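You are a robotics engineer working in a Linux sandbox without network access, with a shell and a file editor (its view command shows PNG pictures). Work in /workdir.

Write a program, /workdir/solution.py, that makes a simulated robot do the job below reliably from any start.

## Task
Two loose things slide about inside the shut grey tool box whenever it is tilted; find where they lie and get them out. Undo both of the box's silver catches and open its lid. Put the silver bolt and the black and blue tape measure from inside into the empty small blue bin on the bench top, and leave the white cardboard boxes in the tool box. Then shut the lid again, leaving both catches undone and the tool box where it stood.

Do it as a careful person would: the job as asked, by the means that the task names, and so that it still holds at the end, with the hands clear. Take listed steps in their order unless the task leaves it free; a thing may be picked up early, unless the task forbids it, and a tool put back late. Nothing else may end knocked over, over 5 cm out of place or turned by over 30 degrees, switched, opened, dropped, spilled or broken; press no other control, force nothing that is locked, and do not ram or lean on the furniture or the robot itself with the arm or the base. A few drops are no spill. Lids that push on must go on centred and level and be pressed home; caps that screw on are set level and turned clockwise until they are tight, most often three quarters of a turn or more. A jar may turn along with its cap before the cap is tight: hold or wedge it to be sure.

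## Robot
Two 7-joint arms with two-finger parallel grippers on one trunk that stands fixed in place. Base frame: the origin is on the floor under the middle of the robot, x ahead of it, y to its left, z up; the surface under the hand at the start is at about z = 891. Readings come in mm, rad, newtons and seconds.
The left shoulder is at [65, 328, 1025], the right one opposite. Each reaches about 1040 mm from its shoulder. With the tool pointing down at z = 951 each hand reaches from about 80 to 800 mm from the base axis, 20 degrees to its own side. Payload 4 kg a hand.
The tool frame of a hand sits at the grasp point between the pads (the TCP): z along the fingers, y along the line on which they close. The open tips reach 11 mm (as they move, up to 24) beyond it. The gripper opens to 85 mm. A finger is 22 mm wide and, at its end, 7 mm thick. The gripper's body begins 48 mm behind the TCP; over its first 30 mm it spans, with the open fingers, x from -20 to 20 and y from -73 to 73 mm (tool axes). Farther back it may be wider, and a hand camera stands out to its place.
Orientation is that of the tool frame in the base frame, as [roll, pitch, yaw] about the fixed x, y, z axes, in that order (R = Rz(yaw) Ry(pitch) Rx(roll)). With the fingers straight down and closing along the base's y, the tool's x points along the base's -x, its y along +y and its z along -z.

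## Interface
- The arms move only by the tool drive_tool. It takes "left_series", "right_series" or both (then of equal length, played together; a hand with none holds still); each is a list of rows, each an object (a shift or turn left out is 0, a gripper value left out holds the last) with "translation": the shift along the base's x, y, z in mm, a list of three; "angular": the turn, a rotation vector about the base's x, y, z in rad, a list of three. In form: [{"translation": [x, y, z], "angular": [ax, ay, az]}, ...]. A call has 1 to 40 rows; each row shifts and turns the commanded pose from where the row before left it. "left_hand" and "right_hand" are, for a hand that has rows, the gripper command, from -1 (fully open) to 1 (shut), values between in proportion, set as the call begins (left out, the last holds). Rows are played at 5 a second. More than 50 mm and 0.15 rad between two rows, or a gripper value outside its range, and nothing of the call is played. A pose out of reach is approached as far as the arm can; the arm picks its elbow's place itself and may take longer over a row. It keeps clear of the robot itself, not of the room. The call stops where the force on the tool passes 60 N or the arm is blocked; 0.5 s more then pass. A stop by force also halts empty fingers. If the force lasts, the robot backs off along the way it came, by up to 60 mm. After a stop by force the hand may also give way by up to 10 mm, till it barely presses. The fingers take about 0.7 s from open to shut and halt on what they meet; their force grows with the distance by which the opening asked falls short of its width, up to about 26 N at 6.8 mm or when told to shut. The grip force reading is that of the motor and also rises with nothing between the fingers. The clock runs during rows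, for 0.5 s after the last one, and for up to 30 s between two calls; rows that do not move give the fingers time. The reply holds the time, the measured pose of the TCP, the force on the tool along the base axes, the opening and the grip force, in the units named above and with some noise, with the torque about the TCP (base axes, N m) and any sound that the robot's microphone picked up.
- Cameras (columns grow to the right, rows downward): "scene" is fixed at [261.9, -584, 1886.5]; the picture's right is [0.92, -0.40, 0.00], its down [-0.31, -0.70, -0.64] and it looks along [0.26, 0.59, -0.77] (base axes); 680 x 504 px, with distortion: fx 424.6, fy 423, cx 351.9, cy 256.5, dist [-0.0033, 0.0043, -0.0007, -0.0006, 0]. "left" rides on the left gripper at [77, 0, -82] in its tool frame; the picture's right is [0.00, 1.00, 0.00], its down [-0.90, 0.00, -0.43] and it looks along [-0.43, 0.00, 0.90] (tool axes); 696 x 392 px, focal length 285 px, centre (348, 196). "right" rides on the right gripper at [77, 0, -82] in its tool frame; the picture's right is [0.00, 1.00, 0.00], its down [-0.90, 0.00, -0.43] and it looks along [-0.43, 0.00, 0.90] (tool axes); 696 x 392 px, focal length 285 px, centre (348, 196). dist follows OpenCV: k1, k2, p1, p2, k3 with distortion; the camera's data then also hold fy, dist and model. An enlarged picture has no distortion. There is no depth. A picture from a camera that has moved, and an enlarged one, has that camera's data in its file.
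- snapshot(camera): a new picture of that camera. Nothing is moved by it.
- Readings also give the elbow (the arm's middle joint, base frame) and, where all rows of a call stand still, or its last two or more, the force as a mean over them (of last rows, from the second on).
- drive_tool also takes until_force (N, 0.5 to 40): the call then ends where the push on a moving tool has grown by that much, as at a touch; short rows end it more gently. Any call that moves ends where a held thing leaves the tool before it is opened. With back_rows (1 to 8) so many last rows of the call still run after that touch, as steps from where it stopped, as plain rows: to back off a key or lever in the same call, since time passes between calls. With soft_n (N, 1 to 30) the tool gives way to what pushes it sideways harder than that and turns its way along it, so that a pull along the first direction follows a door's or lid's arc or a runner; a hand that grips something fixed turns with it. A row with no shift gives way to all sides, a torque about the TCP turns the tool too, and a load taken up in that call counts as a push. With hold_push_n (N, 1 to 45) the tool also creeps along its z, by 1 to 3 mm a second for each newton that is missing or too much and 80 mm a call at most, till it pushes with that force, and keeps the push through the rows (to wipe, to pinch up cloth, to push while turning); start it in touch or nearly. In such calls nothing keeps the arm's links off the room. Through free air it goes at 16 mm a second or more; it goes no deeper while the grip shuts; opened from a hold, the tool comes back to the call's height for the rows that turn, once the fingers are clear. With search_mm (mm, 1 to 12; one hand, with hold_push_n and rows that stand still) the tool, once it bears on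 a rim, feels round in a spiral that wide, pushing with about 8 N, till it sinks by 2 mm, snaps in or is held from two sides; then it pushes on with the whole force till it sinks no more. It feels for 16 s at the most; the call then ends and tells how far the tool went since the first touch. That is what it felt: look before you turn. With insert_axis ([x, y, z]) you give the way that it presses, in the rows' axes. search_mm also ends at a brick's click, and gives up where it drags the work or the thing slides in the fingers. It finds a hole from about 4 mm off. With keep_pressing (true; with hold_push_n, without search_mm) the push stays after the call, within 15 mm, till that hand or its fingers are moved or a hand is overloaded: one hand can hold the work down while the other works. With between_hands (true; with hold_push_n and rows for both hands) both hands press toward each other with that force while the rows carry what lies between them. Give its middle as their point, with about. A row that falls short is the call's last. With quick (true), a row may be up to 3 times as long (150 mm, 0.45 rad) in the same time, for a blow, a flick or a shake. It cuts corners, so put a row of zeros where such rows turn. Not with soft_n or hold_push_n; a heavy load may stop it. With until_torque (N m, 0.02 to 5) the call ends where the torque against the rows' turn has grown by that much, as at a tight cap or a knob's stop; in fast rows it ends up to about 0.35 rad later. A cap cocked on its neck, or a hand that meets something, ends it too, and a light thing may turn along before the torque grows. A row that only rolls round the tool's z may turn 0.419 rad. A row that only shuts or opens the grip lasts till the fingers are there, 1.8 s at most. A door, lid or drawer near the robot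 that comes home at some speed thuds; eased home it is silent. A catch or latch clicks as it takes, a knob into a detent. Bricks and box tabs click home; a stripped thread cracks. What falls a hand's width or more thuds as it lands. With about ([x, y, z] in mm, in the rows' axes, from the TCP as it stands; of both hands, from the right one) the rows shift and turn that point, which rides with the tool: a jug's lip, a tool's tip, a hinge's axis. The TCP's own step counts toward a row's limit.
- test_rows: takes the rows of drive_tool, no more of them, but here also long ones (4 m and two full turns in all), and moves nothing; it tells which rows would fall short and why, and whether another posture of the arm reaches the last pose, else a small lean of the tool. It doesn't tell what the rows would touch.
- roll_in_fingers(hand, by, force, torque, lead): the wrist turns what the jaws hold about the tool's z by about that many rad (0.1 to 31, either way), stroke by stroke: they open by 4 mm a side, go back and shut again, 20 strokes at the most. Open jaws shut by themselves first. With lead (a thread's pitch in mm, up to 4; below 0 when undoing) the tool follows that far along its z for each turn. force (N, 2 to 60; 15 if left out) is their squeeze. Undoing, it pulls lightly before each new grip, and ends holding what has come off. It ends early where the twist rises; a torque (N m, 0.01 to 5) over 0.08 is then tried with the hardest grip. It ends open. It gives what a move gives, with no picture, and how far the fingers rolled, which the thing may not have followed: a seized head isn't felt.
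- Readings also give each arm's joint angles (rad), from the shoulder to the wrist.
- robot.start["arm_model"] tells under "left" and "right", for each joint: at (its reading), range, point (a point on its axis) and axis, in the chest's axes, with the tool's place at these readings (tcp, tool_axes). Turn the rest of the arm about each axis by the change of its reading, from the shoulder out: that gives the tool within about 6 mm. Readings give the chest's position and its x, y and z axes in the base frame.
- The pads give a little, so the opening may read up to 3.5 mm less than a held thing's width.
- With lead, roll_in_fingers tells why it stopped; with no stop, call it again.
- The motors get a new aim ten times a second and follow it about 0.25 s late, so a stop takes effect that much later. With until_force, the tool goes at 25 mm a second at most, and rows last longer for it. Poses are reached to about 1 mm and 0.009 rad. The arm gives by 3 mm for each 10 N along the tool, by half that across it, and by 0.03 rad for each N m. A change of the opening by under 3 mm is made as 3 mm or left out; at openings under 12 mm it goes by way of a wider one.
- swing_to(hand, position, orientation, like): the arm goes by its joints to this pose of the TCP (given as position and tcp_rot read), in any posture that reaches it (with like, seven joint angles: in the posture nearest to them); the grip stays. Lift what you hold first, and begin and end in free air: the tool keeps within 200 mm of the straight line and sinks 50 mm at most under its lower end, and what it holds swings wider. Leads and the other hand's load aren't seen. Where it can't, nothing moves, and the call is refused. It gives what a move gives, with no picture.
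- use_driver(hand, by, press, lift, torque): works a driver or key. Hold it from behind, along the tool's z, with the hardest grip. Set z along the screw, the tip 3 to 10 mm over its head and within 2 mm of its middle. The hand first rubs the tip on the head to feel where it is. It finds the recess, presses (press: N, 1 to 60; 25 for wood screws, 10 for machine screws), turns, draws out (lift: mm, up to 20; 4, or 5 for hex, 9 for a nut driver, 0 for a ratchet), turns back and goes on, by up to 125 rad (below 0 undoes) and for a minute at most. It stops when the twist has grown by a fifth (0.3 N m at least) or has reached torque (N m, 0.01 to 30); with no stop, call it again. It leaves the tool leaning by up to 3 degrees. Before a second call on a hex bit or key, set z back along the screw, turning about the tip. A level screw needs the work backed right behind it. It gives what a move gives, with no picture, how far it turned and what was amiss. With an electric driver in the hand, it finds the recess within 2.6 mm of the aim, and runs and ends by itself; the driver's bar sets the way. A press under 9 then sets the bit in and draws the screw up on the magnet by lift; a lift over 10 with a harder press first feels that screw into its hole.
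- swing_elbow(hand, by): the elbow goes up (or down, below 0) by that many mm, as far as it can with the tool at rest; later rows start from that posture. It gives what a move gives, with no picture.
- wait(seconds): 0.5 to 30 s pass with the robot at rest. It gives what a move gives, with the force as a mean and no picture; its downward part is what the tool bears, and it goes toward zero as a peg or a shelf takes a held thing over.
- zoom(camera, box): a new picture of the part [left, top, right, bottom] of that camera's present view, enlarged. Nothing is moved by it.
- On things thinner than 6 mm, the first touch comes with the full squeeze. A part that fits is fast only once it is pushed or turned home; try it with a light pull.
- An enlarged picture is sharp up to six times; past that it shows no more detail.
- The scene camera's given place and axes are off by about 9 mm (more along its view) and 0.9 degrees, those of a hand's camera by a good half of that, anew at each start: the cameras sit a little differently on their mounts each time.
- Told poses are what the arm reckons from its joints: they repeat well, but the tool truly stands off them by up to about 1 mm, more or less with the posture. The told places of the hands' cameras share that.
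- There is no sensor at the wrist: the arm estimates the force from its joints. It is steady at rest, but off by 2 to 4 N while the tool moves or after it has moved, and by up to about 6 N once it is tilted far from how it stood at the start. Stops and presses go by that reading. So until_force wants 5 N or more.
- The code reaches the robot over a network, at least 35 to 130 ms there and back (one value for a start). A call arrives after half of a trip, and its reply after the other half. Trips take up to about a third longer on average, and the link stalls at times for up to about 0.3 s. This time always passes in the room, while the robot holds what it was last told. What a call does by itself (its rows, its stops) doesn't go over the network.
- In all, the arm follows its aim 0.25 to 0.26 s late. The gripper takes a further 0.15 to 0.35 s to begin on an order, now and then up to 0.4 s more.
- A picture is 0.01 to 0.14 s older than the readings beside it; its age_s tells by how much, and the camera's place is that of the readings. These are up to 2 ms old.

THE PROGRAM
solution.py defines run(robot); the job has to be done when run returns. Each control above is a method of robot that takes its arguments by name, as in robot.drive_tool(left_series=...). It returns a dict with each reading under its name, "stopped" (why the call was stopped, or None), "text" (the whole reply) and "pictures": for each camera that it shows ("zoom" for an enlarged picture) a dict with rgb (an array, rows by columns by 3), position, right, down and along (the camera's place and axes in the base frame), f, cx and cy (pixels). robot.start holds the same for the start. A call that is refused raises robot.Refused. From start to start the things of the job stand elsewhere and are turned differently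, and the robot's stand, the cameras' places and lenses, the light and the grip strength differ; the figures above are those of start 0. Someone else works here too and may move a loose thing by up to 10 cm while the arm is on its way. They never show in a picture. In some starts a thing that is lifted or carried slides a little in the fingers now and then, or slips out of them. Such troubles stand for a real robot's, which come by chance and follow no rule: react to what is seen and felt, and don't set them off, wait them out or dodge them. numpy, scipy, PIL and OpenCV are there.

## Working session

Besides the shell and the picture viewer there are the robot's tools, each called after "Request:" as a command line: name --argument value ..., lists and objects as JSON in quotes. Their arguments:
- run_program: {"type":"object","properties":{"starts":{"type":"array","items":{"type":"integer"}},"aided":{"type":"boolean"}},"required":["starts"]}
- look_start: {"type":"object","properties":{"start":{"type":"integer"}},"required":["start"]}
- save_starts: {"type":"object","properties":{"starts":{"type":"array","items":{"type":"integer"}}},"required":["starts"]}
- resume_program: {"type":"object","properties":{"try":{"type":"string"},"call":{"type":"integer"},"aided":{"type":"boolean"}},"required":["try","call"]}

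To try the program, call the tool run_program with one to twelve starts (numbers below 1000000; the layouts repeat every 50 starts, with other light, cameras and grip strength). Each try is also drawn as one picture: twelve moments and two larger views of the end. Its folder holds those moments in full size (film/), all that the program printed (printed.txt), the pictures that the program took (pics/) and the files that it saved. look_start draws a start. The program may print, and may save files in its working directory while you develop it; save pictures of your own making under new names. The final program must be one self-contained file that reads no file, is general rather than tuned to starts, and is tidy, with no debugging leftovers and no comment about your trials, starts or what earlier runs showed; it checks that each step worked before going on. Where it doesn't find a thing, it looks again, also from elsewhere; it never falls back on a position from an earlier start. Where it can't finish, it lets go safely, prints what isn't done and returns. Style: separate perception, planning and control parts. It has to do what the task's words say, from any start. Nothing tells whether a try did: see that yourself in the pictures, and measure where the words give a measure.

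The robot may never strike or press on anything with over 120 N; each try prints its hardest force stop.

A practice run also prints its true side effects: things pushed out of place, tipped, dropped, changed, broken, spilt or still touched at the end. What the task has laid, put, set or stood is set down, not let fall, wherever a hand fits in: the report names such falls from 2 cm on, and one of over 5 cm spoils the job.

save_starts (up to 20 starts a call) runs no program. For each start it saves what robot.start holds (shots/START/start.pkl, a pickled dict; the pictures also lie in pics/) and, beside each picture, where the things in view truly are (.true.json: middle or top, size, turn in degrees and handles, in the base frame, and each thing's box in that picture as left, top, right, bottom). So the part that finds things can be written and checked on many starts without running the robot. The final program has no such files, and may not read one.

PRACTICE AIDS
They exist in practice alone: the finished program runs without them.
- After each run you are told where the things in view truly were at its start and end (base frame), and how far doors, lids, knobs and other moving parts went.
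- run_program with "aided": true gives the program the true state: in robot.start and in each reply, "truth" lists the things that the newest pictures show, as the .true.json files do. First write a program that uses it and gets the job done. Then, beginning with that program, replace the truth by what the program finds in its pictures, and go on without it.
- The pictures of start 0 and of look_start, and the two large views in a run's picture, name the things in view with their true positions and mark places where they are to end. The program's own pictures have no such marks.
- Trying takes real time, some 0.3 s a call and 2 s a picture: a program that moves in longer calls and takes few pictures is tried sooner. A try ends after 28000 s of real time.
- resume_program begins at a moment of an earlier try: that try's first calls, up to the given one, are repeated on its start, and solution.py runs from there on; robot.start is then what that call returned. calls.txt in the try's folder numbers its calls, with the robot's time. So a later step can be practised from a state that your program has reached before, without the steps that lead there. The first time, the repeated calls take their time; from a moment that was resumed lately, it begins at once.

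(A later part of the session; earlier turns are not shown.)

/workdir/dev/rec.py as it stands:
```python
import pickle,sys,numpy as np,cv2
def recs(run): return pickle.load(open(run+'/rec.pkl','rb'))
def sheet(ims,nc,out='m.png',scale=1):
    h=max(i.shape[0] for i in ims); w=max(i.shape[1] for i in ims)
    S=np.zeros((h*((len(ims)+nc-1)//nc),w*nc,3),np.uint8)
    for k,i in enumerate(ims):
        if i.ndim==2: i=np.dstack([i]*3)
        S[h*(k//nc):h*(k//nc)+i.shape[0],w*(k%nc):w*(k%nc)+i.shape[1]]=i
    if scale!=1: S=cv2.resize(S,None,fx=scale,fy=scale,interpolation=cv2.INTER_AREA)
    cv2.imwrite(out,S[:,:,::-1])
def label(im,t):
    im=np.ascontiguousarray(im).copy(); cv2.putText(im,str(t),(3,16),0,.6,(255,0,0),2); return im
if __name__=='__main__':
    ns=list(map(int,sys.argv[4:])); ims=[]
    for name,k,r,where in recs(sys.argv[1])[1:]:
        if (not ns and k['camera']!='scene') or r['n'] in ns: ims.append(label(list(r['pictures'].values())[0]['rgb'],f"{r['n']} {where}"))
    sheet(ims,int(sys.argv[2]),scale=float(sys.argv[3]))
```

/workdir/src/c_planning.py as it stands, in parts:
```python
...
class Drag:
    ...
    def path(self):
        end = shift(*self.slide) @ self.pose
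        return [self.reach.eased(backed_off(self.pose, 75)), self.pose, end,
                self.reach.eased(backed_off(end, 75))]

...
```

Request:
run_program --starts '[1010,1011,1012,1013,1014,1015,1016,1017,1018,1019,1020,1021]'

```text
start 1010: the program ran to its end; ended at 341 s after 153 calls; force stops 0; side effects: none; picture: runs/039_start1010/film.png
truly, at the start (base frame, mm): left tool box catch middle [484.0, 310.0, 1009.0], turned to 0.0 degrees (shut 0.0, open 80.0); right tool box catch middle [484.0, 90.0, 1009.0], turned to 0.0 degrees (shut 0.0, open 80.0); tool box lid middle [598.0, 200.0, 1057.0], turned to -0.0 degrees (shut 0.0, open 105.0); small storage bin middle [429.0, -405.0, 966.0], turned -1.0 degrees; tool box middle [603.0, 200.0, 954.0], turned -90.0 degrees
truly, at the end (base frame, mm): left tool box catch middle [468.0, 310.0, 979.0], turned to 80.0 degrees (shut 0.0, open 80.0); right tool box catch middle [469.0, 90.0, 979.0], turned to 80.0 degrees (shut 0.0, open 80.0); tool box lid middle [597.0, 200.0, 1057.0], turned to -0.0 degrees (shut 0.0, open 105.0); bolt middle [429.0, -406.0, 904.0], turned -93.0 degrees; small storage bin middle [429.0, -405.0, 966.0], turned -1.0 degrees; tape measure middle [431.0, -329.0, 928.0], turned -91.0 degrees
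truly, parts that move: left tool box catch turns from 0 (shut) to 80 (open) degrees: 0 at the start, 0 to 80 on the way, 80 at the end; right tool box catch turns from 0 (shut) to 80 (open) degrees: 0 at the start, 0 to 80 on the way, 80 at the end; tool box lid turns from 0 (shut) to 105 (open) degrees: -0 at the start, -0 to 105 on the way, -0 at the end
All steps are done. The tool box stands 1 mm and 0 degrees from where it stood.

start 1011: the program ran to its end; ended at 276 s after 139 calls; force stops 0; side effects: none; picture: runs/039_start1011/film.png
truly, at the start (base frame, mm): left tool box catch middle [484.0, 360.0, 1009.0], turned to 0.0 degrees (shut 0.0, open 80.0); right tool box catch middle [484.0, 140.0, 1009.0], turned to 0.0 degrees (shut 0.0, open 80.0); tool box lid middle [598.0, 250.0, 1057.0], turned to -0.0 degrees (shut 0.0, open 105.0); small storage bin middle [406.0, -334.0, 966.0], turned -22.0 degrees
truly, at the end (base frame, mm): left tool box catch middle [469.0, 360.0, 979.0], turned to 80.0 degrees (shut 0.0, open 80.0); right tool box catch middle [469.0, 140.0, 979.0], turned to 80.0 degrees (shut 0.0, open 80.0); tool box lid middle [597.0, 250.0, 1057.0], turned to -0.0 degrees (shut 0.0, open 105.0); bolt middle [412.0, -319.0, 904.0], turned -114.0 degrees; small storage bin middle [406.0, -334.0, 966.0], turned -22.0 degrees; tape measure middle [386.0, -393.0, 928.0], turned 68.0 degrees
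truly, parts that move: left tool box catch turns from 0 (shut) to 80 (open) degrees: 0 at the start, 0 to 80 on the way, 80 at the end; right tool box catch turns from 0 (shut) to 80 (open) degrees: 0 at the start, 0 to 80 on the way, 80 at the end; tool box lid turns from 0 (shut) to 105 (open) degrees: -0 at the start, -0 to 105 on the way, -0 at the end
All steps are done. The tool box stands 2 mm and 0 degrees from where it stood.

start 1012: the program ran to its end; ended at 313 s after 152 calls; force stops 0; side effects: none; picture: runs/039_start1012/film.png
truly, at the start (base frame, mm): left tool box catch middle [434.0, 310.0, 1009.0], turned to 0.0 degrees (shut 0.0, open 80.0); right tool box catch middle [434.0, 90.0, 1009.0], turned to 0.0 degrees (shut 0.0, open 80.0); tool box lid middle [548.0, 200.0, 1057.0], turned to -0.0 degrees (shut 0.0, open 105.0); small storage bin middle [333.0, -380.0, 966.0], turned -175.0 degrees; tool box middle [553.0, 200.0, 954.0], turned -90.0 degrees
truly, at the end (base frame, mm): left tool box catch middle [419.0, 310.0, 979.0], turned to 80.0 degrees (shut 0.0, open 80.0); right tool box catch middle [418.0, 90.0, 979.0], turned to 80.0 degrees (shut 0.0, open 80.0); tool box lid middle [547.0, 200.0, 1057.0], turned to -0.0 degrees (shut 0.0, open 105.0); bolt middle [328.0, -350.0, 904.0], turned -86.0 degrees; small storage bin middle [333.0, -380.0, 966.0], turned -175.0 degrees; tape measure middle [338.0, -442.0, 928.0], turned 95.0 degrees
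truly, parts that move: left tool box catch turns from 0 (shut) to 80 (open) degrees: 0 at the start, 0 to 80 on the way, 80 at the end; right tool box catch turns from 0 (shut) to 80 (open) degrees: 0 at the start, 0 to 80 on the way, 80 at the end; tool box lid turns from 0 (shut) to 105 (open) degrees: -0 at the start, -0 to 105 on the way, -0 at the end
All steps are done. The tool box stands 1 mm and 0 degrees from where it stood.

start 1013: the program ran to its end; ended at 267 s after 138 calls; force stops 0; side effects: none; picture: runs/039_start1013/film.png
truly, at the start (base frame, mm): left tool box catch middle [434.0, 360.0, 1009.0], turned to 0.0 degrees (shut 0.0, open 80.0); right tool box catch middle [434.0, 140.0, 1009.0], turned to 0.0 degrees (shut 0.0, open 80.0); tool box lid middle [548.0, 250.0, 1057.0], turned to -0.0 degrees (shut 0.0, open 105.0); small storage bin middle [352.0, -282.0, 966.0], turned -160.0 degrees; tool box middle [553.0, 250.0, 954.0], turned -90.0 degrees
truly, at the end (base frame, mm): left tool box catch middle [419.0, 360.0, 979.0], turned to 80.0 degrees (shut 0.0, open 80.0); right tool box catch middle [419.0, 140.0, 979.0], turned to 80.0 degrees (shut 0.0, open 80.0); tool box lid middle [547.0, 250.0, 1057.0], turned to -0.0 degrees (shut 0.0, open 105.0); bolt middle [340.0, -249.0, 904.0], turned -71.0 degrees; small storage bin middle [352.0, -282.0, 966.0], turned -160.0 degrees; tape measure middle [369.0, -327.0, 928.0], turned -70.0 degrees
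truly, parts that move: left tool box catch turns from 0 (shut) to 80 (open) degrees: 0 at the start, 0 to 80 on the way, 80 at the end; right tool box catch turns from 0 (shut) to 80 (open) degrees: 0 at the start, 0 to 80 on the way, 80 at the end; tool box lid turns from 0 (shut) to 105 (open) degrees: -0 at the start, -0 to 105 on the way, -0 at the end
All steps are done. The tool box stands 1 mm and 1 degrees from where it stood.

start 1014: the program ran to its end; ended at 258 s after 137 calls; force stops 0; side effects: none; picture: runs/039_start1014/film.png
truly, at the start (base frame, mm): left tool box catch middle [484.0, 360.0, 1009.0], turned to 0.0 degrees (shut 0.0, open 80.0); right tool box catch middle [484.0, 140.0, 1009.0], turned to 0.0 degrees (shut 0.0, open 80.0); tool box lid middle [598.0, 250.0, 1057.0], turned to -0.0 degrees (shut 0.0, open 105.0); small storage bin middle [425.0, -266.0, 966.0], turned 176.0 degrees
truly, at the end (base frame, mm): left tool box catch middle [469.0, 360.0, 979.0], turned to 80.0 degrees (shut 0.0, open 80.0); right tool box catch middle [469.0, 140.0, 979.0], turned to 80.0 degrees (shut 0.0, open 80.0); tool box lid middle [598.0, 250.0, 1057.0], turned to -0.0 degrees (shut 0.0, open 105.0); small storage bin middle [425.0, -266.0, 966.0], turned 176.0 degrees; tape measure middle [424.0, -312.0, 928.0], turned -94.0 degrees
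truly, parts that move: left tool box catch turns from 0 (shut) to 80 (open) degrees: 0 at the start, 0 to 80 on the way, 80 at the end; right tool box catch turns from 0 (shut) to 80 (open) degrees: 0 at the start, 0 to 80 on the way, 80 at the end; tool box lid turns from 0 (shut) to 105 (open) degrees: -0 at the start, -0 to 105 on the way, -0 at the end
All steps are done. The tool box stands 2 mm and 0 degrees from where it stood.

start 1015: the program ran to its end; ended at 315 s after 163 calls; force stops 0; side effects: none; picture: runs/039_start1015/film.png
truly, at the start (base frame, mm): left tool box catch middle [534.0, 360.0, 1009.0], turned to 0.0 degrees (shut 0.0, open 80.0); right tool box catch middle [534.0, 140.0, 1009.0], turned to 0.0 degrees (shut 0.0, open 80.0); tool box lid middle [648.0, 250.0, 1057.0], turned to -0.0 degrees (shut 0.0, open 105.0); small storage bin middle [448.0, -269.0, 966.0], turned -16.0 degrees; tool box middle [653.0, 250.0, 954.0], turned -90.0 degrees
truly, at the end (base frame, mm): left tool box catch middle [519.0, 361.0, 979.0], turned to 80.0 degrees (shut 0.0, open 80.0); right tool box catch middle [519.0, 141.0, 979.0], turned to 80.0 degrees (shut 0.0, open 80.0); tool box lid middle [648.0, 251.0, 1057.0], turned to -0.0 degrees (shut 0.0, open 105.0); bolt middle [461.0, -225.0, 904.0], turned -108.0 degrees; small storage bin middle [448.0, -269.0, 966.0], turned -17.0 degrees; tape measure middle [434.0, -316.0, 928.0], turned -106.0 degrees
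truly, parts that move: left tool box catch turns from 0 (shut) to 80 (open) degrees: 0 at the start, 0 to 80 on the way, 80 at the end; right tool box catch turns from 0 (shut) to 80 (open) degrees: 0 at the start, 0 to 80 on the way, 80 at the end; tool box lid turns from 0 (shut) to 105 (open) degrees: -0 at the start, -0 to 105 on the way, -0 at the end
While trying to put the bolt into the bin: the bolt slipped out of the fingers.
All steps are done. The tool box stands 0 mm and 0 degrees from where it stood.

start 1016: the program ran to its end; ended at 303 s after 148 calls; force stops 0; side effects: none; picture: runs/039_start1016/film.png
truly, at the start (base frame, mm): left tool box catch middle [534.0, 360.0, 1009.0], turned to 0.0 degrees (shut 0.0, open 80.0); right tool box catch middle [534.0, 140.0, 1009.0], turned to 0.0 degrees (shut 0.0, open 80.0); tool box lid middle [648.0, 250.0, 1057.0], turned to -0.0 degrees (shut 0.0, open 105.0); small storage bin middle [449.0, -365.0, 966.0], turned -168.0 degrees; tool box middle [653.0, 250.0, 954.0], turned -90.0 degrees
truly, at the end (base frame, mm): left tool box catch middle [517.0, 358.0, 979.0], turned to 80.0 degrees (shut 0.0, open 80.0); right tool box catch middle [519.0, 138.0, 979.0], turned to 80.0 degrees (shut 0.0, open 80.0); tool box lid middle [647.0, 249.0, 1057.0], turned to -0.0 degrees (shut 0.0, open 105.0); bolt middle [444.0, -346.0, 904.0], turned -79.0 degrees; small storage bin middle [449.0, -365.0, 966.0], turned -168.0 degrees; tape measure middle [467.0, -440.0, 928.0], turned -76.0 degrees
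truly, parts that move: left tool box catch turns from 0 (shut) to 80 (open) degrees: 0 at the start, 0 to 80 on the way, 80 at the end; right tool box catch turns from 0 (shut) to 80 (open) degrees: 0 at the start, 0 to 80 on the way, 80 at the end; tool box lid turns from 0 (shut) to 105 (open) degrees: -0 at the start, -0 to 105 on the way, -0 at the end
All steps are done. The tool box stands 3 mm and 0 degrees from where it stood.

start 1017: the program ran to its end; ended at 278 s after 145 calls; force stops 0; side effects: none; picture: runs/039_start1017/film.png
truly, at the start (base frame, mm): left tool box catch middle [434.0, 310.0, 1009.0], turned to 0.0 degrees (shut 0.0, open 80.0); right tool box catch middle [434.0, 90.0, 1009.0], turned to 0.0 degrees (shut 0.0, open 80.0); tool box lid middle [548.0, 200.0, 1057.0], turned to -0.0 degrees (shut 0.0, open 105.0); small storage bin middle [350.0, -217.0, 966.0], turned 166.0 degrees; tool box middle [553.0, 200.0, 954.0], turned -90.0 degrees
truly, at the end (base frame, mm): left tool box catch middle [420.0, 311.0, 979.0], turned to 80.0 degrees (shut 0.0, open 80.0); right tool box catch middle [419.0, 91.0, 979.0], turned to 80.0 degrees (shut 0.0, open 80.0); tool box lid middle [548.0, 201.0, 1057.0], turned to -0.0 degrees (shut 0.0, open 105.0); small storage bin middle [350.0, -217.0, 966.0], turned 166.0 degrees; tape measure middle [341.0, -261.0, 928.0], turned 57.0 degrees
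truly, parts that move: left tool box catch turns from 0 (shut) to 80 (open) degrees: 0 at the start, 0 to 80 on the way, 80 at the end; right tool box catch turns from 0 (shut) to 80 (open) degrees: 0 at the start, 0 to 80 on the way, 80 at the end; tool box lid turns from 0 (shut) to 105 (open) degrees: -0 at the start, -0 to 105 on the way, -0 at the end
All steps are done. The tool box stands 4 mm and 0 degrees from where it stood.

start 1018: the program ran to its end; ended at 264 s after 139 calls; force stops 0; side effects: none; picture: runs/039_start1018/film.png
truly, at the start (base frame, mm): left tool box catch middle [484.0, 310.0, 1009.0], turned to 0.0 degrees (shut 0.0, open 80.0); right tool box catch middle [484.0, 90.0, 1009.0], turned to 0.0 degrees (shut 0.0, open 80.0); tool box lid middle [598.0, 200.0, 1057.0], turned to -0.0 degrees (shut 0.0, open 105.0); small storage bin middle [416.0, -224.0, 966.0], turned 174.0 degrees; tool box middle [603.0, 200.0, 954.0], turned -90.0 degrees
truly, at the end (base frame, mm): left tool box catch middle [469.0, 311.0, 979.0], turned to 80.0 degrees (shut 0.0, open 80.0); right tool box catch middle [469.0, 91.0, 979.0], turned to 80.0 degrees (shut 0.0, open 80.0); tool box lid middle [598.0, 200.0, 1057.0], turned to -0.0 degrees (shut 0.0, open 105.0); small storage bin middle [416.0, -224.0, 966.0], turned 174.0 degrees; tape measure middle [411.0, -269.0, 928.0], turned -75.0 degrees
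truly, parts that move: left tool box catch turns from 0 (shut) to 80 (open) degrees: 0 at the start, 0 to 80 on the way, 80 at the end; right tool box catch turns from 0 (shut) to 80 (open) degrees: 0 at the start, 0 to 80 on the way, 80 at the end; tool box lid turns from 0 (shut) to 105 (open) degrees: -0 at the start, -0 to 105 on the way, -0 at the end
All steps are done. The tool box stands 2 mm and 0 degrees from where it stood.

start 1019: the program ran to its end; ended at 297 s after 144 calls; force stops 0; side effects: none; picture: runs/039_start1019/film.png
truly, at the start (base frame, mm): left tool box catch middle [484.0, 260.0, 1009.0], turned to 0.0 degrees (shut 0.0, open 80.0); right tool box catch middle [484.0, 40.0, 1009.0], turned to 0.0 degrees (shut 0.0, open 80.0); tool box lid middle [598.0, 150.0, 1057.0], turned to -0.0 degrees (shut 0.0, open 105.0); small storage bin middle [414.0, -353.0, 966.0], turned 7.0 degrees; tool box middle [603.0, 150.0, 954.0], turned -90.0 degrees
truly, at the end (base frame, mm): left tool box catch middle [469.0, 259.0, 979.0], turned to 80.0 degrees (shut 0.0, open 80.0); right tool box catch middle [469.0, 39.0, 979.0], turned to 80.0 degrees (shut 0.0, open 80.0); tool box lid middle [597.0, 150.0, 1057.0], turned to -0.0 degrees (shut 0.0, open 105.0); bolt middle [411.0, -338.0, 904.0], turned -84.0 degrees; small storage bin middle [414.0, -353.0, 966.0], turned 7.0 degrees; tape measure middle [425.0, -427.0, 928.0], turned 97.0 degrees
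truly, parts that move: left tool box catch turns from 0 (shut) to 80 (open) degrees: 0 at the start, 0 to 80 on the way, 80 at the end; right tool box catch turns from 0 (shut) to 80 (open) degrees: 0 at the start, 0 to 80 on the way, 80 at the end; tool box lid turns from 0 (shut) to 105 (open) degrees: -0 at the start, -0 to 105 on the way, -0 at the end
All steps are done. The tool box stands 2 mm and 0 degrees from where it stood.

start 1020: the program ran to its end; ended at 534 s after 241 calls; force stops 0; side effects: none; picture: runs/039_start1020/film.png
truly, at the start (base frame, mm): left tool box catch middle [477.0, 208.0, 1009.0], turned to 0.0 degrees (shut 0.0, open 80.0); right tool box catch middle [632.0, 52.0, 1009.0], turned to 0.0 degrees (shut 0.0, open 80.0); tool box lid middle [635.0, 210.0, 1057.0], turned to -0.0 degrees (shut 0.0, open 105.0); small storage bin middle [789.0, -242.0, 966.0], turned -128.0 degrees; tool box middle [639.0, 215.0, 954.0], turned -45.0 degrees
truly, at the end (base frame, mm): left tool box catch middle [467.0, 196.0, 979.0], turned to 80.0 degrees (shut 0.0, open 80.0); right tool box catch middle [623.0, 41.0, 979.0], turned to 80.0 degrees (shut 0.0, open 80.0); tool box lid middle [635.0, 210.0, 1057.0], turned to -0.0 degrees (shut 0.0, open 105.0); small storage bin middle [789.0, -242.0, 966.0], turned -128.0 degrees; tape measure middle [837.0, -280.0, 928.0], turned 142.0 degrees
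truly, parts that move: left tool box catch turns from 0 (shut) to 80 (open) degrees: 0 at the start, 0 to 80 on the way, 80 at the end; right tool box catch turns from 0 (shut) to 80 (open) degrees: 0 at the start, 0 to 80 on the way, 80 at the end; tool box lid turns from 0 (shut) to 105 (open) degrees: -0 at the start, -0 to 105 on the way, -0 at the end
While trying to put the tape measure into the bin: the tape measure slipped out of the fingers.
While trying to put the tape measure into the bin: the tape measure slipped out of the fingers.
All steps are done. The tool box stands 2 mm and 0 degrees from where it stood.

start 1021: the program ran to its end; ended at 258 s after 139 calls; force stops 0; side effects: none; picture: runs/039_start1021/film.png
truly, at the start (base frame, mm): left tool box catch middle [484.0, 260.0, 1009.0], turned to 0.0 degrees (shut 0.0, open 80.0); right tool box catch middle [484.0, 40.0, 1009.0], turned to 0.0 degrees (shut 0.0, open 80.0); tool box lid middle [598.0, 150.0, 1057.0], turned to -0.0 degrees (shut 0.0, open 105.0); small storage bin middle [422.0, -304.0, 966.0], turned 10.0 degrees; tool box middle [603.0, 150.0, 954.0], turned -90.0 degrees
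truly, at the end (base frame, mm): left tool box catch middle [469.0, 260.0, 979.0], turned to 80.0 degrees (shut 0.0, open 80.0); right tool box catch middle [469.0, 40.0, 979.0], turned to 80.0 degrees (shut 0.0, open 80.0); tool box lid middle [598.0, 150.0, 1057.0], turned to -0.0 degrees (shut 0.0, open 105.0); small storage bin middle [422.0, -304.0, 966.0], turned 10.0 degrees; tape measure middle [434.0, -356.0, 928.0], turned -79.0 degrees
truly, parts that move: left tool box catch turns from 0 (shut) to 80 (open) degrees: 0 at the start, 0 to 80 on the way, 80 at the end; right tool box catch turns from 0 (shut) to 80 (open) degrees: 0 at the start, 0 to 80 on the way, 80 at the end; tool box lid turns from 0 (shut) to 105 (open) degrees: -0 at the start, -0 to 105 on the way, -0 at the end
All steps are done. The tool box stands 3 mm and 1 degrees from where it stood.
```

```bash
cd /workdir && cat > dev/endpics.py <<'E'
import sys,glob,os,cv2,numpy as np
sys.path.insert(0,'dev')
from rec import sheet,label
ims=[]
for n in sys.argv[2:]:
    fs=sorted(glob.glob(f'runs/{sys.argv[1]}_start{n}/pics/*.png'))
    ims+=[label(cv2.imread(f)[:,:,::-1],n+' '+os.path.basename(f)) for f in (fs[-6],fs[-5],fs[-4],fs[-1])]
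sheet(ims,4,scale=.62)
E
python3 dev/endpics.py 039 1014 1017 1018 1020 1021
```

```text
(no output)
```

View /workdir/m.png

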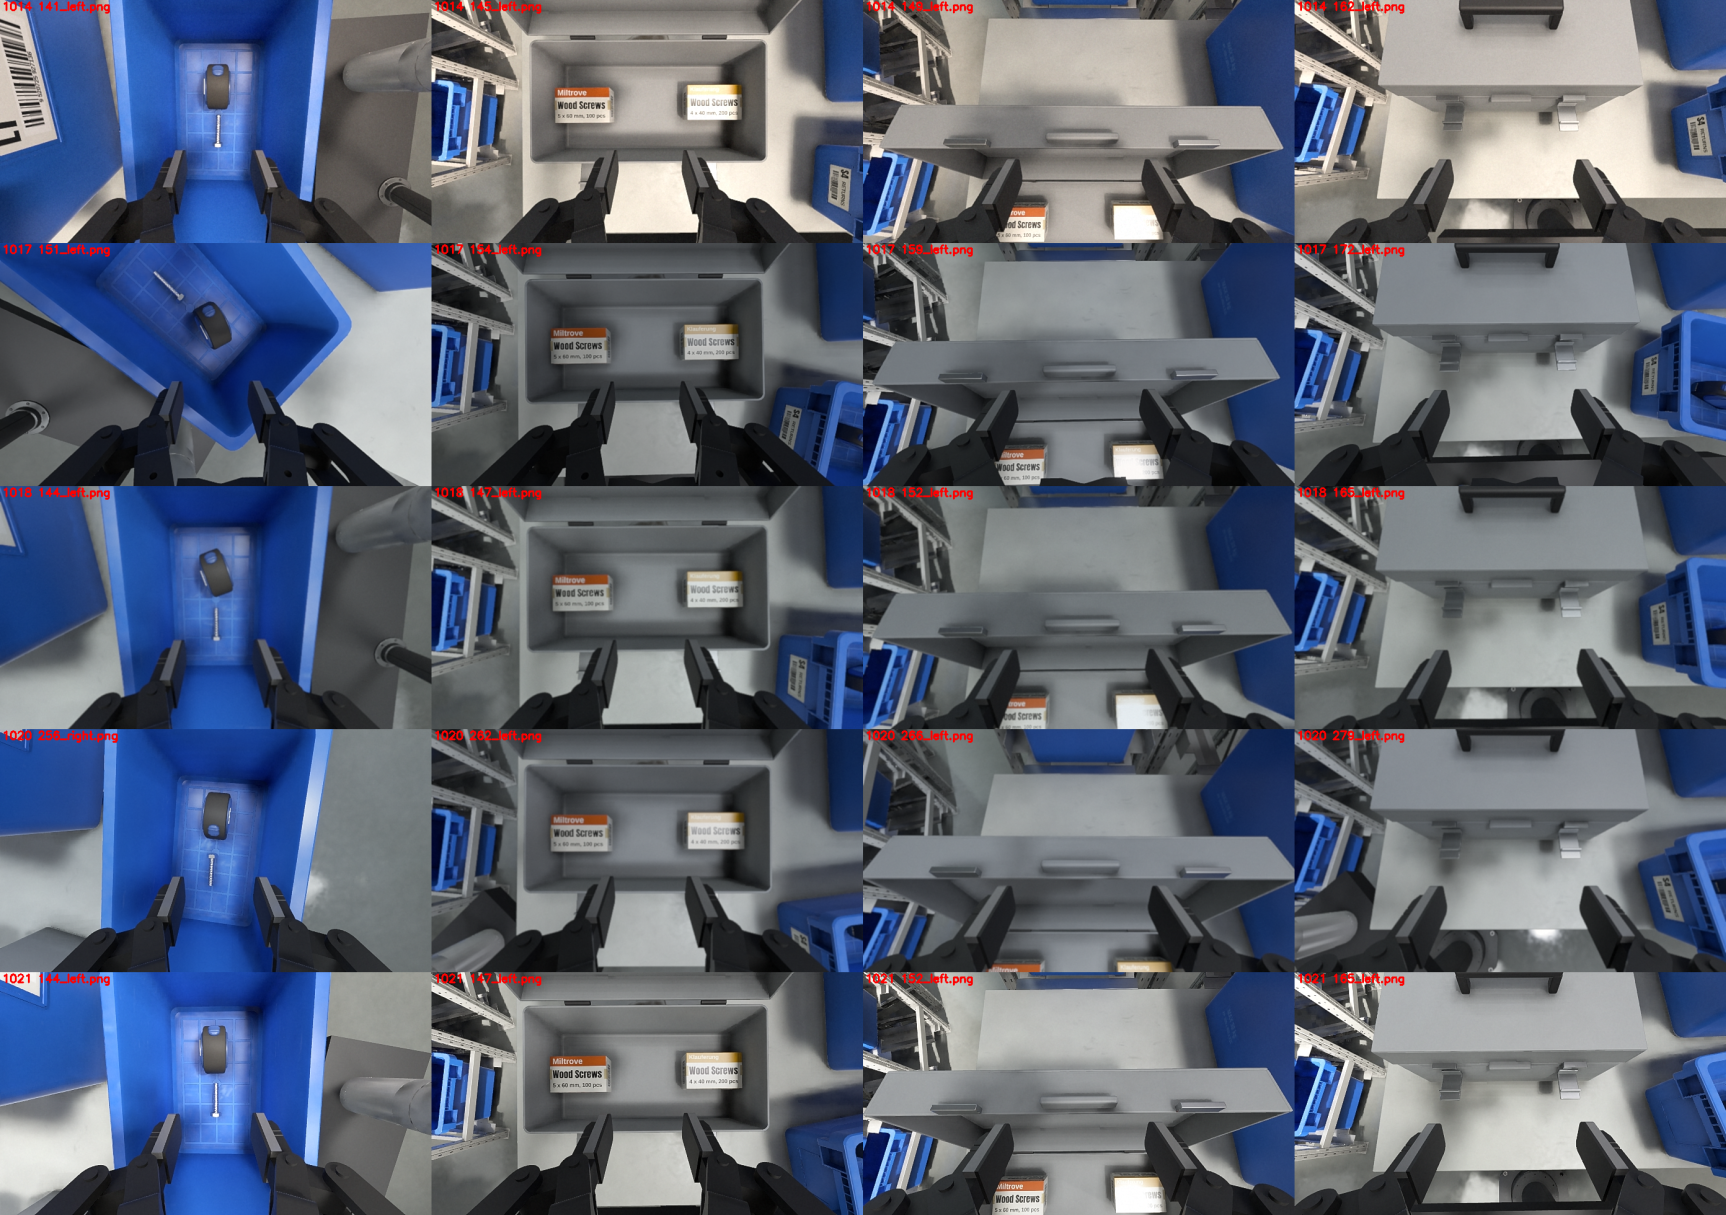

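Request:
run_program --starts '[1022,1023,1024,1025,1026,1027,1028,1029,1030,1031,1032,1033]'

```text
start 1022: the program ran to its end; ended at 342 s after 155 calls; force stops 0; side effects: none; picture: runs/040_start1022/film.png
truly, at the start (base frame, mm): left tool box catch middle [534.0, 310.0, 1009.0], turned to 0.0 degrees (shut 0.0, open 80.0); right tool box catch middle [534.0, 90.0, 1009.0], turned to 0.0 degrees (shut 0.0, open 80.0); tool box lid middle [648.0, 200.0, 1057.0], turned to -0.0 degrees (shut 0.0, open 105.0); small storage bin middle [461.0, -380.0, 966.0], turned 180.0 degrees; tool box middle [653.0, 200.0, 954.0], turned -90.0 degrees
truly, at the end (base frame, mm): left tool box catch middle [519.0, 310.0, 979.0], turned to 80.0 degrees (shut 0.0, open 80.0); right tool box catch middle [519.0, 90.0, 979.0], turned to 80.0 degrees (shut 0.0, open 80.0); tool box lid middle [648.0, 200.0, 1057.0], turned to -0.0 degrees (shut 0.0, open 105.0); bolt middle [459.0, -381.0, 904.0], turned -92.0 degrees; small storage bin middle [461.0, -380.0, 966.0], turned 180.0 degrees; tape measure middle [461.0, -306.0, 928.0], turned -90.0 degrees
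truly, parts that move: left tool box catch turns from 0 (shut) to 80 (open) degrees: 0 at the start, 0 to 80 on the way, 80 at the end; right tool box catch turns from 0 (shut) to 80 (open) degrees: 0 at the start, 0 to 80 on the way, 80 at the end; tool box lid turns from 0 (shut) to 105 (open) degrees: -0 at the start, -0 to 105 on the way, -0 at the end
All steps are done. The tool box stands 1 mm and 0 degrees from where it stood.

start 1023: the program ran to its end; ended at 313 s after 151 calls; force stops 0; side effects: none; picture: runs/040_start1023/film.png
truly, at the start (base frame, mm): left tool box catch middle [484.0, 310.0, 1009.0], turned to 0.0 degrees (shut 0.0, open 80.0); right tool box catch middle [484.0, 90.0, 1009.0], turned to 0.0 degrees (shut 0.0, open 80.0); tool box lid middle [598.0, 200.0, 1057.0], turned to -0.0 degrees (shut 0.0, open 105.0); small storage bin middle [404.0, -330.0, 966.0], turned -179.0 degrees; tool box middle [603.0, 200.0, 954.0], turned -90.0 degrees
truly, at the end (base frame, mm): left tool box catch middle [469.0, 309.0, 979.0], turned to 80.0 degrees (shut 0.0, open 80.0); right tool box catch middle [470.0, 89.0, 979.0], turned to 80.0 degrees (shut 0.0, open 80.0); tool box lid middle [598.0, 199.0, 1057.0], turned to -0.0 degrees (shut 0.0, open 105.0); bolt middle [403.0, -300.0, 904.0], turned -91.0 degrees; small storage bin middle [404.0, -330.0, 966.0], turned -179.0 degrees; tape measure middle [406.0, -390.0, 928.0], turned 91.0 degrees
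truly, parts that move: left tool box catch turns from 0 (shut) to 80 (open) degrees: 0 at the start, 0 to 80 on the way, 80 at the end; right tool box catch turns from 0 (shut) to 80 (open) degrees: 0 at the start, 0 to 80 on the way, 80 at the end; tool box lid turns from 0 (shut) to 105 (open) degrees: -0 at the start, -0 to 105 on the way, -0 at the end
All steps are done. The tool box stands 1 mm and 0 degrees from where it stood.

start 1024: the program ran to its end; ended at 263 s after 139 calls; force stops 0; side effects: none; picture: runs/040_start1024/film.png
truly, at the start (base frame, mm): left tool box catch middle [434.0, 360.0, 1009.0], turned to 0.0 degrees (shut 0.0, open 80.0); right tool box catch middle [434.0, 140.0, 1009.0], turned to 0.0 degrees (shut 0.0, open 80.0); tool box lid middle [548.0, 250.0, 1057.0], turned to -0.0 degrees (shut 0.0, open 105.0); small storage bin middle [360.0, -144.0, 966.0], turned -162.0 degrees; tool box middle [553.0, 250.0, 954.0], turned -90.0 degrees
truly, at the end (base frame, mm): left tool box catch middle [419.0, 360.0, 979.0], turned to 80.0 degrees (shut 0.0, open 80.0); right tool box catch middle [419.0, 140.0, 979.0], turned to 80.0 degrees (shut 0.0, open 80.0); tool box lid middle [548.0, 250.0, 1057.0], turned to -0.0 degrees (shut 0.0, open 105.0); bolt middle [346.0, -99.0, 904.0], turned -73.0 degrees; small storage bin middle [360.0, -144.0, 966.0], turned -162.0 degrees; tape measure middle [369.0, -174.0, 928.0], turned -72.0 degrees
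truly, parts that move: left tool box catch turns from 0 (shut) to 80 (open) degrees: 0 at the start, 0 to 80 on the way, 80 at the end; right tool box catch turns from 0 (shut) to 80 (open) degrees: 0 at the start, 0 to 80 on the way, 80 at the end; tool box lid turns from 0 (shut) to 105 (open) degrees: -0 at the start, -0 to 105 on the way, -0 at the end
All steps are done. The tool box stands 1 mm and 1 degrees from where it stood.

start 1025: the program ran to its end; ended at 277 s after 147 calls; force stops 0; side effects: none; picture: runs/040_start1025/film.png
truly, at the start (base frame, mm): left tool box catch middle [484.0, 310.0, 1009.0], turned to 0.0 degrees (shut 0.0, open 80.0); right tool box catch middle [484.0, 90.0, 1009.0], turned to 0.0 degrees (shut 0.0, open 80.0); tool box lid middle [598.0, 200.0, 1057.0], turned to -0.0 degrees (shut 0.0, open 105.0); small storage bin middle [430.0, -245.0, 966.0], turned -8.0 degrees; tool box middle [603.0, 200.0, 954.0], turned -90.0 degrees
truly, at the end (base frame, mm): left tool box catch middle [469.0, 311.0, 979.0], turned to 80.0 degrees (shut 0.0, open 80.0); right tool box catch middle [469.0, 91.0, 979.0], turned to 80.0 degrees (shut 0.0, open 80.0); tool box lid middle [598.0, 200.0, 1057.0], turned to -0.0 degrees (shut 0.0, open 105.0); small storage bin middle [430.0, -245.0, 966.0], turned -8.0 degrees; tape measure middle [424.0, -294.0, 928.0], turned -98.0 degrees
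truly, parts that move: left tool box catch turns from 0 (shut) to 80 (open) degrees: 0 at the start, 0 to 80 on the way, 80 at the end; right tool box catch turns from 0 (shut) to 80 (open) degrees: 0 at the start, 0 to 80 on the way, 80 at the end; tool box lid turns from 0 (shut) to 105 (open) degrees: -0 at the start, -0 to 105 on the way, -0 at the end
All steps are done. The tool box stands 2 mm and 0 degrees from where it stood.

start 1026: the program ran to its end; ended at 257 s after 138 calls; force stops 0; side effects: none; picture: runs/040_start1026/film.png
truly, at the start (base frame, mm): left tool box catch middle [484.0, 310.0, 1009.0], turned to 0.0 degrees (shut 0.0, open 80.0); right tool box catch middle [484.0, 90.0, 1009.0], turned to 0.0 degrees (shut 0.0, open 80.0); tool box lid middle [598.0, 200.0, 1057.0], turned to -0.0 degrees (shut 0.0, open 105.0); small storage bin middle [412.0, -294.0, 966.0], turned 7.0 degrees; tool box middle [603.0, 200.0, 954.0], turned -90.0 degrees
truly, at the end (base frame, mm): left tool box catch middle [469.0, 310.0, 979.0], turned to 80.0 degrees (shut 0.0, open 80.0); right tool box catch middle [469.0, 90.0, 979.0], turned to 80.0 degrees (shut 0.0, open 80.0); tool box lid middle [598.0, 200.0, 1057.0], turned to -0.0 degrees (shut 0.0, open 105.0); bolt middle [408.0, -261.0, 904.0], turned -84.0 degrees; small storage bin middle [412.0, -294.0, 966.0], turned 7.0 degrees; tape measure middle [418.0, -341.0, 928.0], turned -82.0 degrees
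truly, parts that move: left tool box catch turns from 0 (shut) to 80 (open) degrees: 0 at the start, 0 to 80 on the way, 80 at the end; right tool box catch turns from 0 (shut) to 80 (open) degrees: 0 at the start, 0 to 80 on the way, 80 at the end; tool box lid turns from 0 (shut) to 105 (open) degrees: -0 at the start, -0 to 105 on the way, -0 at the end
All steps are done. The tool box stands 5 mm and 0 degrees from where it stood.

start 1027: the program ran to its end; ended at 283 s after 151 calls; force stops 0; side effects: none; picture: runs/040_start1027/film.png
truly, at the start (base frame, mm): left tool box catch middle [123.0, 632.0, 1009.0], turned to 0.0 degrees (shut 0.0, open 80.0); right tool box catch middle [279.0, 477.0, 1009.0], turned to 0.0 degrees (shut 0.0, open 80.0); tool box lid middle [281.0, 635.0, 1057.0], turned to -0.0 degrees (shut 0.0, open 105.0); small storage bin middle [530.0, 126.0, 966.0], turned 37.0 degrees; tool box middle [285.0, 639.0, 954.0], turned -45.0 degrees
truly, at the end (base frame, mm): left tool box catch middle [112.0, 623.0, 979.0], turned to 80.0 degrees (shut 0.0, open 80.0); right tool box catch middle [267.0, 467.0, 979.0], turned to 80.0 degrees (shut 0.0, open 80.0); tool box lid middle [280.0, 635.0, 1057.0], turned to -0.0 degrees (shut 0.0, open 105.0); bolt middle [504.0, 167.0, 904.0], turned 126.0 degrees; small storage bin middle [530.0, 126.0, 966.0], turned 36.0 degrees; tape measure middle [548.0, 103.0, 928.0], turned 126.0 degrees
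truly, parts that move: left tool box catch turns from 0 (shut) to 80 (open) degrees: 0 at the start, 0 to 80 on the way, 80 at the end; right tool box catch turns from 0 (shut) to 80 (open) degrees: 0 at the start, 0 to 80 on the way, 80 at the end; tool box lid turns from 0 (shut) to 105 (open) degrees: -0 at the start, -0 to 105 on the way, -0 at the end
All steps are done. The tool box stands 3 mm and 0 degrees from where it stood.

start 1028: the program ran to its end; ended at 305 s after 154 calls; force stops 0; side effects: none; picture: runs/040_start1028/film.png
truly, at the start (base frame, mm): left tool box catch middle [434.0, 260.0, 1009.0], turned to 0.0 degrees (shut 0.0, open 80.0); right tool box catch middle [434.0, 40.0, 1009.0], turned to 0.0 degrees (shut 0.0, open 80.0); tool box lid middle [548.0, 150.0, 1057.0], turned to -0.0 degrees (shut 0.0, open 105.0); small storage bin middle [352.0, -337.0, 966.0], turned -163.0 degrees; tool box middle [553.0, 150.0, 954.0], turned -90.0 degrees
truly, at the end (base frame, mm): left tool box catch middle [419.0, 260.0, 979.0], turned to 80.0 degrees (shut 0.0, open 80.0); right tool box catch middle [419.0, 40.0, 979.0], turned to 80.0 degrees (shut 0.0, open 80.0); tool box lid middle [548.0, 150.0, 1057.0], turned to -0.0 degrees (shut 0.0, open 105.0); bolt middle [345.0, -306.0, 903.0], turned -70.0 degrees; small storage bin middle [352.0, -337.0, 966.0], turned -163.0 degrees; tape measure middle [367.0, -384.0, 928.0], turned -73.0 degrees
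truly, parts that move: left tool box catch turns from 0 (shut) to 80 (open) degrees: 0 at the start, 0 to 80 on the way, 80 at the end; right tool box catch turns from 0 (shut) to 80 (open) degrees: 0 at the start, 0 to 80 on the way, 80 at the end; tool box lid turns from 0 (shut) to 105 (open) degrees: -0 at the start, -0 to 105 on the way, -0 at the end
While trying to put the bolt into the bin: the bolt slipped out of the fingers.
All steps are done. The tool box stands 1 mm and 1 degrees from where it stood.

start 1029: the program ran to its end; ended at 373 s after 176 calls; force stops 0; side effects: none; picture: runs/040_start1029/film.png
truly, at the start (base frame, mm): left tool box catch middle [534.0, 310.0, 1009.0], turned to 0.0 degrees (shut 0.0, open 80.0); right tool box catch middle [534.0, 90.0, 1009.0], turned to 0.0 degrees (shut 0.0, open 80.0); tool box lid middle [648.0, 200.0, 1057.0], turned to -0.0 degrees (shut 0.0, open 105.0); small storage bin middle [474.0, -432.0, 966.0], turned -175.0 degrees; tool box middle [653.0, 200.0, 954.0], turned -90.0 degrees
truly, at the end (base frame, mm): left tool box catch middle [518.0, 308.0, 979.0], turned to 80.0 degrees (shut 0.0, open 80.0); right tool box catch middle [519.0, 88.0, 979.0], turned to 80.0 degrees (shut 0.0, open 80.0); tool box lid middle [647.0, 199.0, 1057.0], turned to -0.0 degrees (shut 0.0, open 105.0); bolt middle [467.0, -384.0, 904.0], turned -67.0 degrees; small storage bin middle [474.0, -432.0, 966.0], turned -175.0 degrees; tape measure middle [480.0, -479.0, 928.0], turned 95.0 degrees
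truly, parts that move: left tool box catch turns from 0 (shut) to 80 (open) degrees: 0 at the start, 0 to 80 on the way, 80 at the end; right tool box catch turns from 0 (shut) to 80 (open) degrees: 0 at the start, 0 to 80 on the way, 80 at the end; tool box lid turns from 0 (shut) to 105 (open) degrees: -0 at the start, -0 to 105 on the way, -0 at the end
All steps are done. The tool box stands 1 mm and 1 degrees from where it stood.

start 1030: the program ran to its end; ended at 262 s after 138 calls; force stops 0; side effects: none; picture: runs/040_start1030/film.png
truly, at the start (base frame, mm): left tool box catch middle [534.0, 310.0, 1009.0], turned to 0.0 degrees (shut 0.0, open 80.0); right tool box catch middle [534.0, 90.0, 1009.0], turned to 0.0 degrees (shut 0.0, open 80.0); tool box lid middle [648.0, 200.0, 1057.0], turned to -0.0 degrees (shut 0.0, open 105.0); small storage bin middle [450.0, -260.0, 966.0], turned -165.0 degrees; tool box middle [653.0, 200.0, 954.0], turned -90.0 degrees
truly, at the end (base frame, mm): left tool box catch middle [519.0, 311.0, 979.0], turned to 80.0 degrees (shut 0.0, open 80.0); right tool box catch middle [518.0, 91.0, 979.0], turned to 80.0 degrees (shut 0.0, open 80.0); tool box lid middle [647.0, 201.0, 1057.0], turned to -0.0 degrees (shut 0.0, open 105.0); bolt middle [437.0, -211.0, 904.0], turned -76.0 degrees; small storage bin middle [450.0, -260.0, 966.0], turned -165.0 degrees; tape measure middle [458.0, -293.0, 928.0], turned -75.0 degrees
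truly, parts that move: left tool box catch turns from 0 (shut) to 80 (open) degrees: 0 at the start, 0 to 80 on the way, 80 at the end; right tool box catch turns from 0 (shut) to 80 (open) degrees: 0 at the start, 0 to 80 on the way, 80 at the end; tool box lid turns from 0 (shut) to 105 (open) degrees: -0 at the start, -0 to 105 on the way, -0 at the end
All steps are done. The tool box stands 1 mm and 1 degrees from where it stood.

start 1031: the program ran to its end; ended at 257 s after 138 calls; force stops 0; side effects: none; picture: runs/040_start1031/film.png
truly, at the start (base frame, mm): left tool box catch middle [484.0, 310.0, 1009.0], turned to 0.0 degrees (shut 0.0, open 80.0); right tool box catch middle [484.0, 90.0, 1009.0], turned to 0.0 degrees (shut 0.0, open 80.0); tool box lid middle [598.0, 200.0, 1057.0], turned to -0.0 degrees (shut 0.0, open 105.0); small storage bin middle [400.0, -312.0, 966.0], turned -2.0 degrees; tool box middle [603.0, 200.0, 954.0], turned -90.0 degrees
truly, at the end (base frame, mm): left tool box catch middle [469.0, 309.0, 979.0], turned to 80.0 degrees (shut 0.0, open 80.0); right tool box catch middle [470.0, 89.0, 979.0], turned to 80.0 degrees (shut 0.0, open 80.0); tool box lid middle [598.0, 200.0, 1057.0], turned to -0.0 degrees (shut 0.0, open 105.0); small storage bin middle [400.0, -312.0, 966.0], turned -2.0 degrees; tape measure middle [400.0, -361.0, 928.0], turned -92.0 degrees
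truly, parts that move: left tool box catch turns from 0 (shut) to 80 (open) degrees: 0 at the start, 0 to 80 on the way, 80 at the end; right tool box catch turns from 0 (shut) to 80 (open) degrees: 0 at the start, 0 to 80 on the way, 80 at the end; tool box lid turns from 0 (shut) to 105 (open) degrees: -0 at the start, -0 to 105 on the way, -0 at the end
All steps are done. The tool box stands 4 mm and 0 degrees from where it stood.

start 1032: the program ran to its end; ended at 261 s after 139 calls; force stops 0; side effects: none; picture: runs/040_start1032/film.png
truly, at the start (base frame, mm): left tool box catch middle [534.0, 360.0, 1009.0], turned to 0.0 degrees (shut 0.0, open 80.0); right tool box catch middle [534.0, 140.0, 1009.0], turned to 0.0 degrees (shut 0.0, open 80.0); tool box lid middle [648.0, 250.0, 1057.0], turned to -0.0 degrees (shut 0.0, open 105.0); small storage bin middle [478.0, -219.0, 966.0], turned 11.0 degrees; tool box middle [653.0, 250.0, 954.0], turned -90.0 degrees
truly, at the end (base frame, mm): left tool box catch middle [519.0, 360.0, 979.0], turned to 80.0 degrees (shut 0.0, open 80.0); right tool box catch middle [519.0, 140.0, 979.0], turned to 80.0 degrees (shut 0.0, open 80.0); tool box lid middle [648.0, 250.0, 1057.0], turned to -0.0 degrees (shut 0.0, open 105.0); bolt middle [472.0, -190.0, 904.0], turned -81.0 degrees; small storage bin middle [478.0, -219.0, 966.0], turned 10.0 degrees; tape measure middle [487.0, -266.0, 928.0], turned -79.0 degrees
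truly, parts that move: left tool box catch turns from 0 (shut) to 80 (open) degrees: 0 at the start, 0 to 80 on the way, 80 at the end; right tool box catch turns from 0 (shut) to 80 (open) degrees: 0 at the start, 0 to 80 on the way, 80 at the end; tool box lid turns from 0 (shut) to 105 (open) degrees: -0 at the start, -0 to 105 on the way, -0 at the end
All steps are done. The tool box stands 1 mm and 0 degrees from where it stood.

start 1033: the program ran to its end; ended at 267 s after 141 calls; force stops 0; side effects: none; picture: runs/040_start1033/film.png
truly, at the start (base frame, mm): left tool box catch middle [534.0, 260.0, 1009.0], turned to 0.0 degrees (shut 0.0, open 80.0); right tool box catch middle [534.0, 40.0, 1009.0], turned to 0.0 degrees (shut 0.0, open 80.0); tool box lid middle [648.0, 150.0, 1057.0], turned to -0.0 degrees (shut 0.0, open 105.0); small storage bin middle [490.0, -285.0, 966.0], turned 176.0 degrees; tool box middle [653.0, 150.0, 954.0], turned -90.0 degrees
truly, at the end (base frame, mm): left tool box catch middle [519.0, 260.0, 979.0], turned to 80.0 degrees (shut 0.0, open 80.0); right tool box catch middle [519.0, 40.0, 979.0], turned to 80.0 degrees (shut 0.0, open 80.0); tool box lid middle [647.0, 150.0, 1057.0], turned to -0.0 degrees (shut 0.0, open 105.0); bolt middle [492.0, -257.0, 904.0], turned -75.0 degrees; small storage bin middle [490.0, -285.0, 966.0], turned 176.0 degrees; tape measure middle [487.0, -333.0, 928.0], turned -94.0 degrees
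truly, parts that move: left tool box catch turns from 0 (shut) to 80 (open) degrees: 0 at the start, 0 to 80 on the way, 80 at the end; right tool box catch turns from 0 (shut) to 80 (open) degrees: 0 at the start, 0 to 80 on the way, 80 at the end; tool box lid turns from 0 (shut) to 105 (open) degrees: -0 at the start, -0 to 105 on the way, -0 at the end
All steps are done. The tool box stands 2 mm and 1 degrees from where it stood.
```

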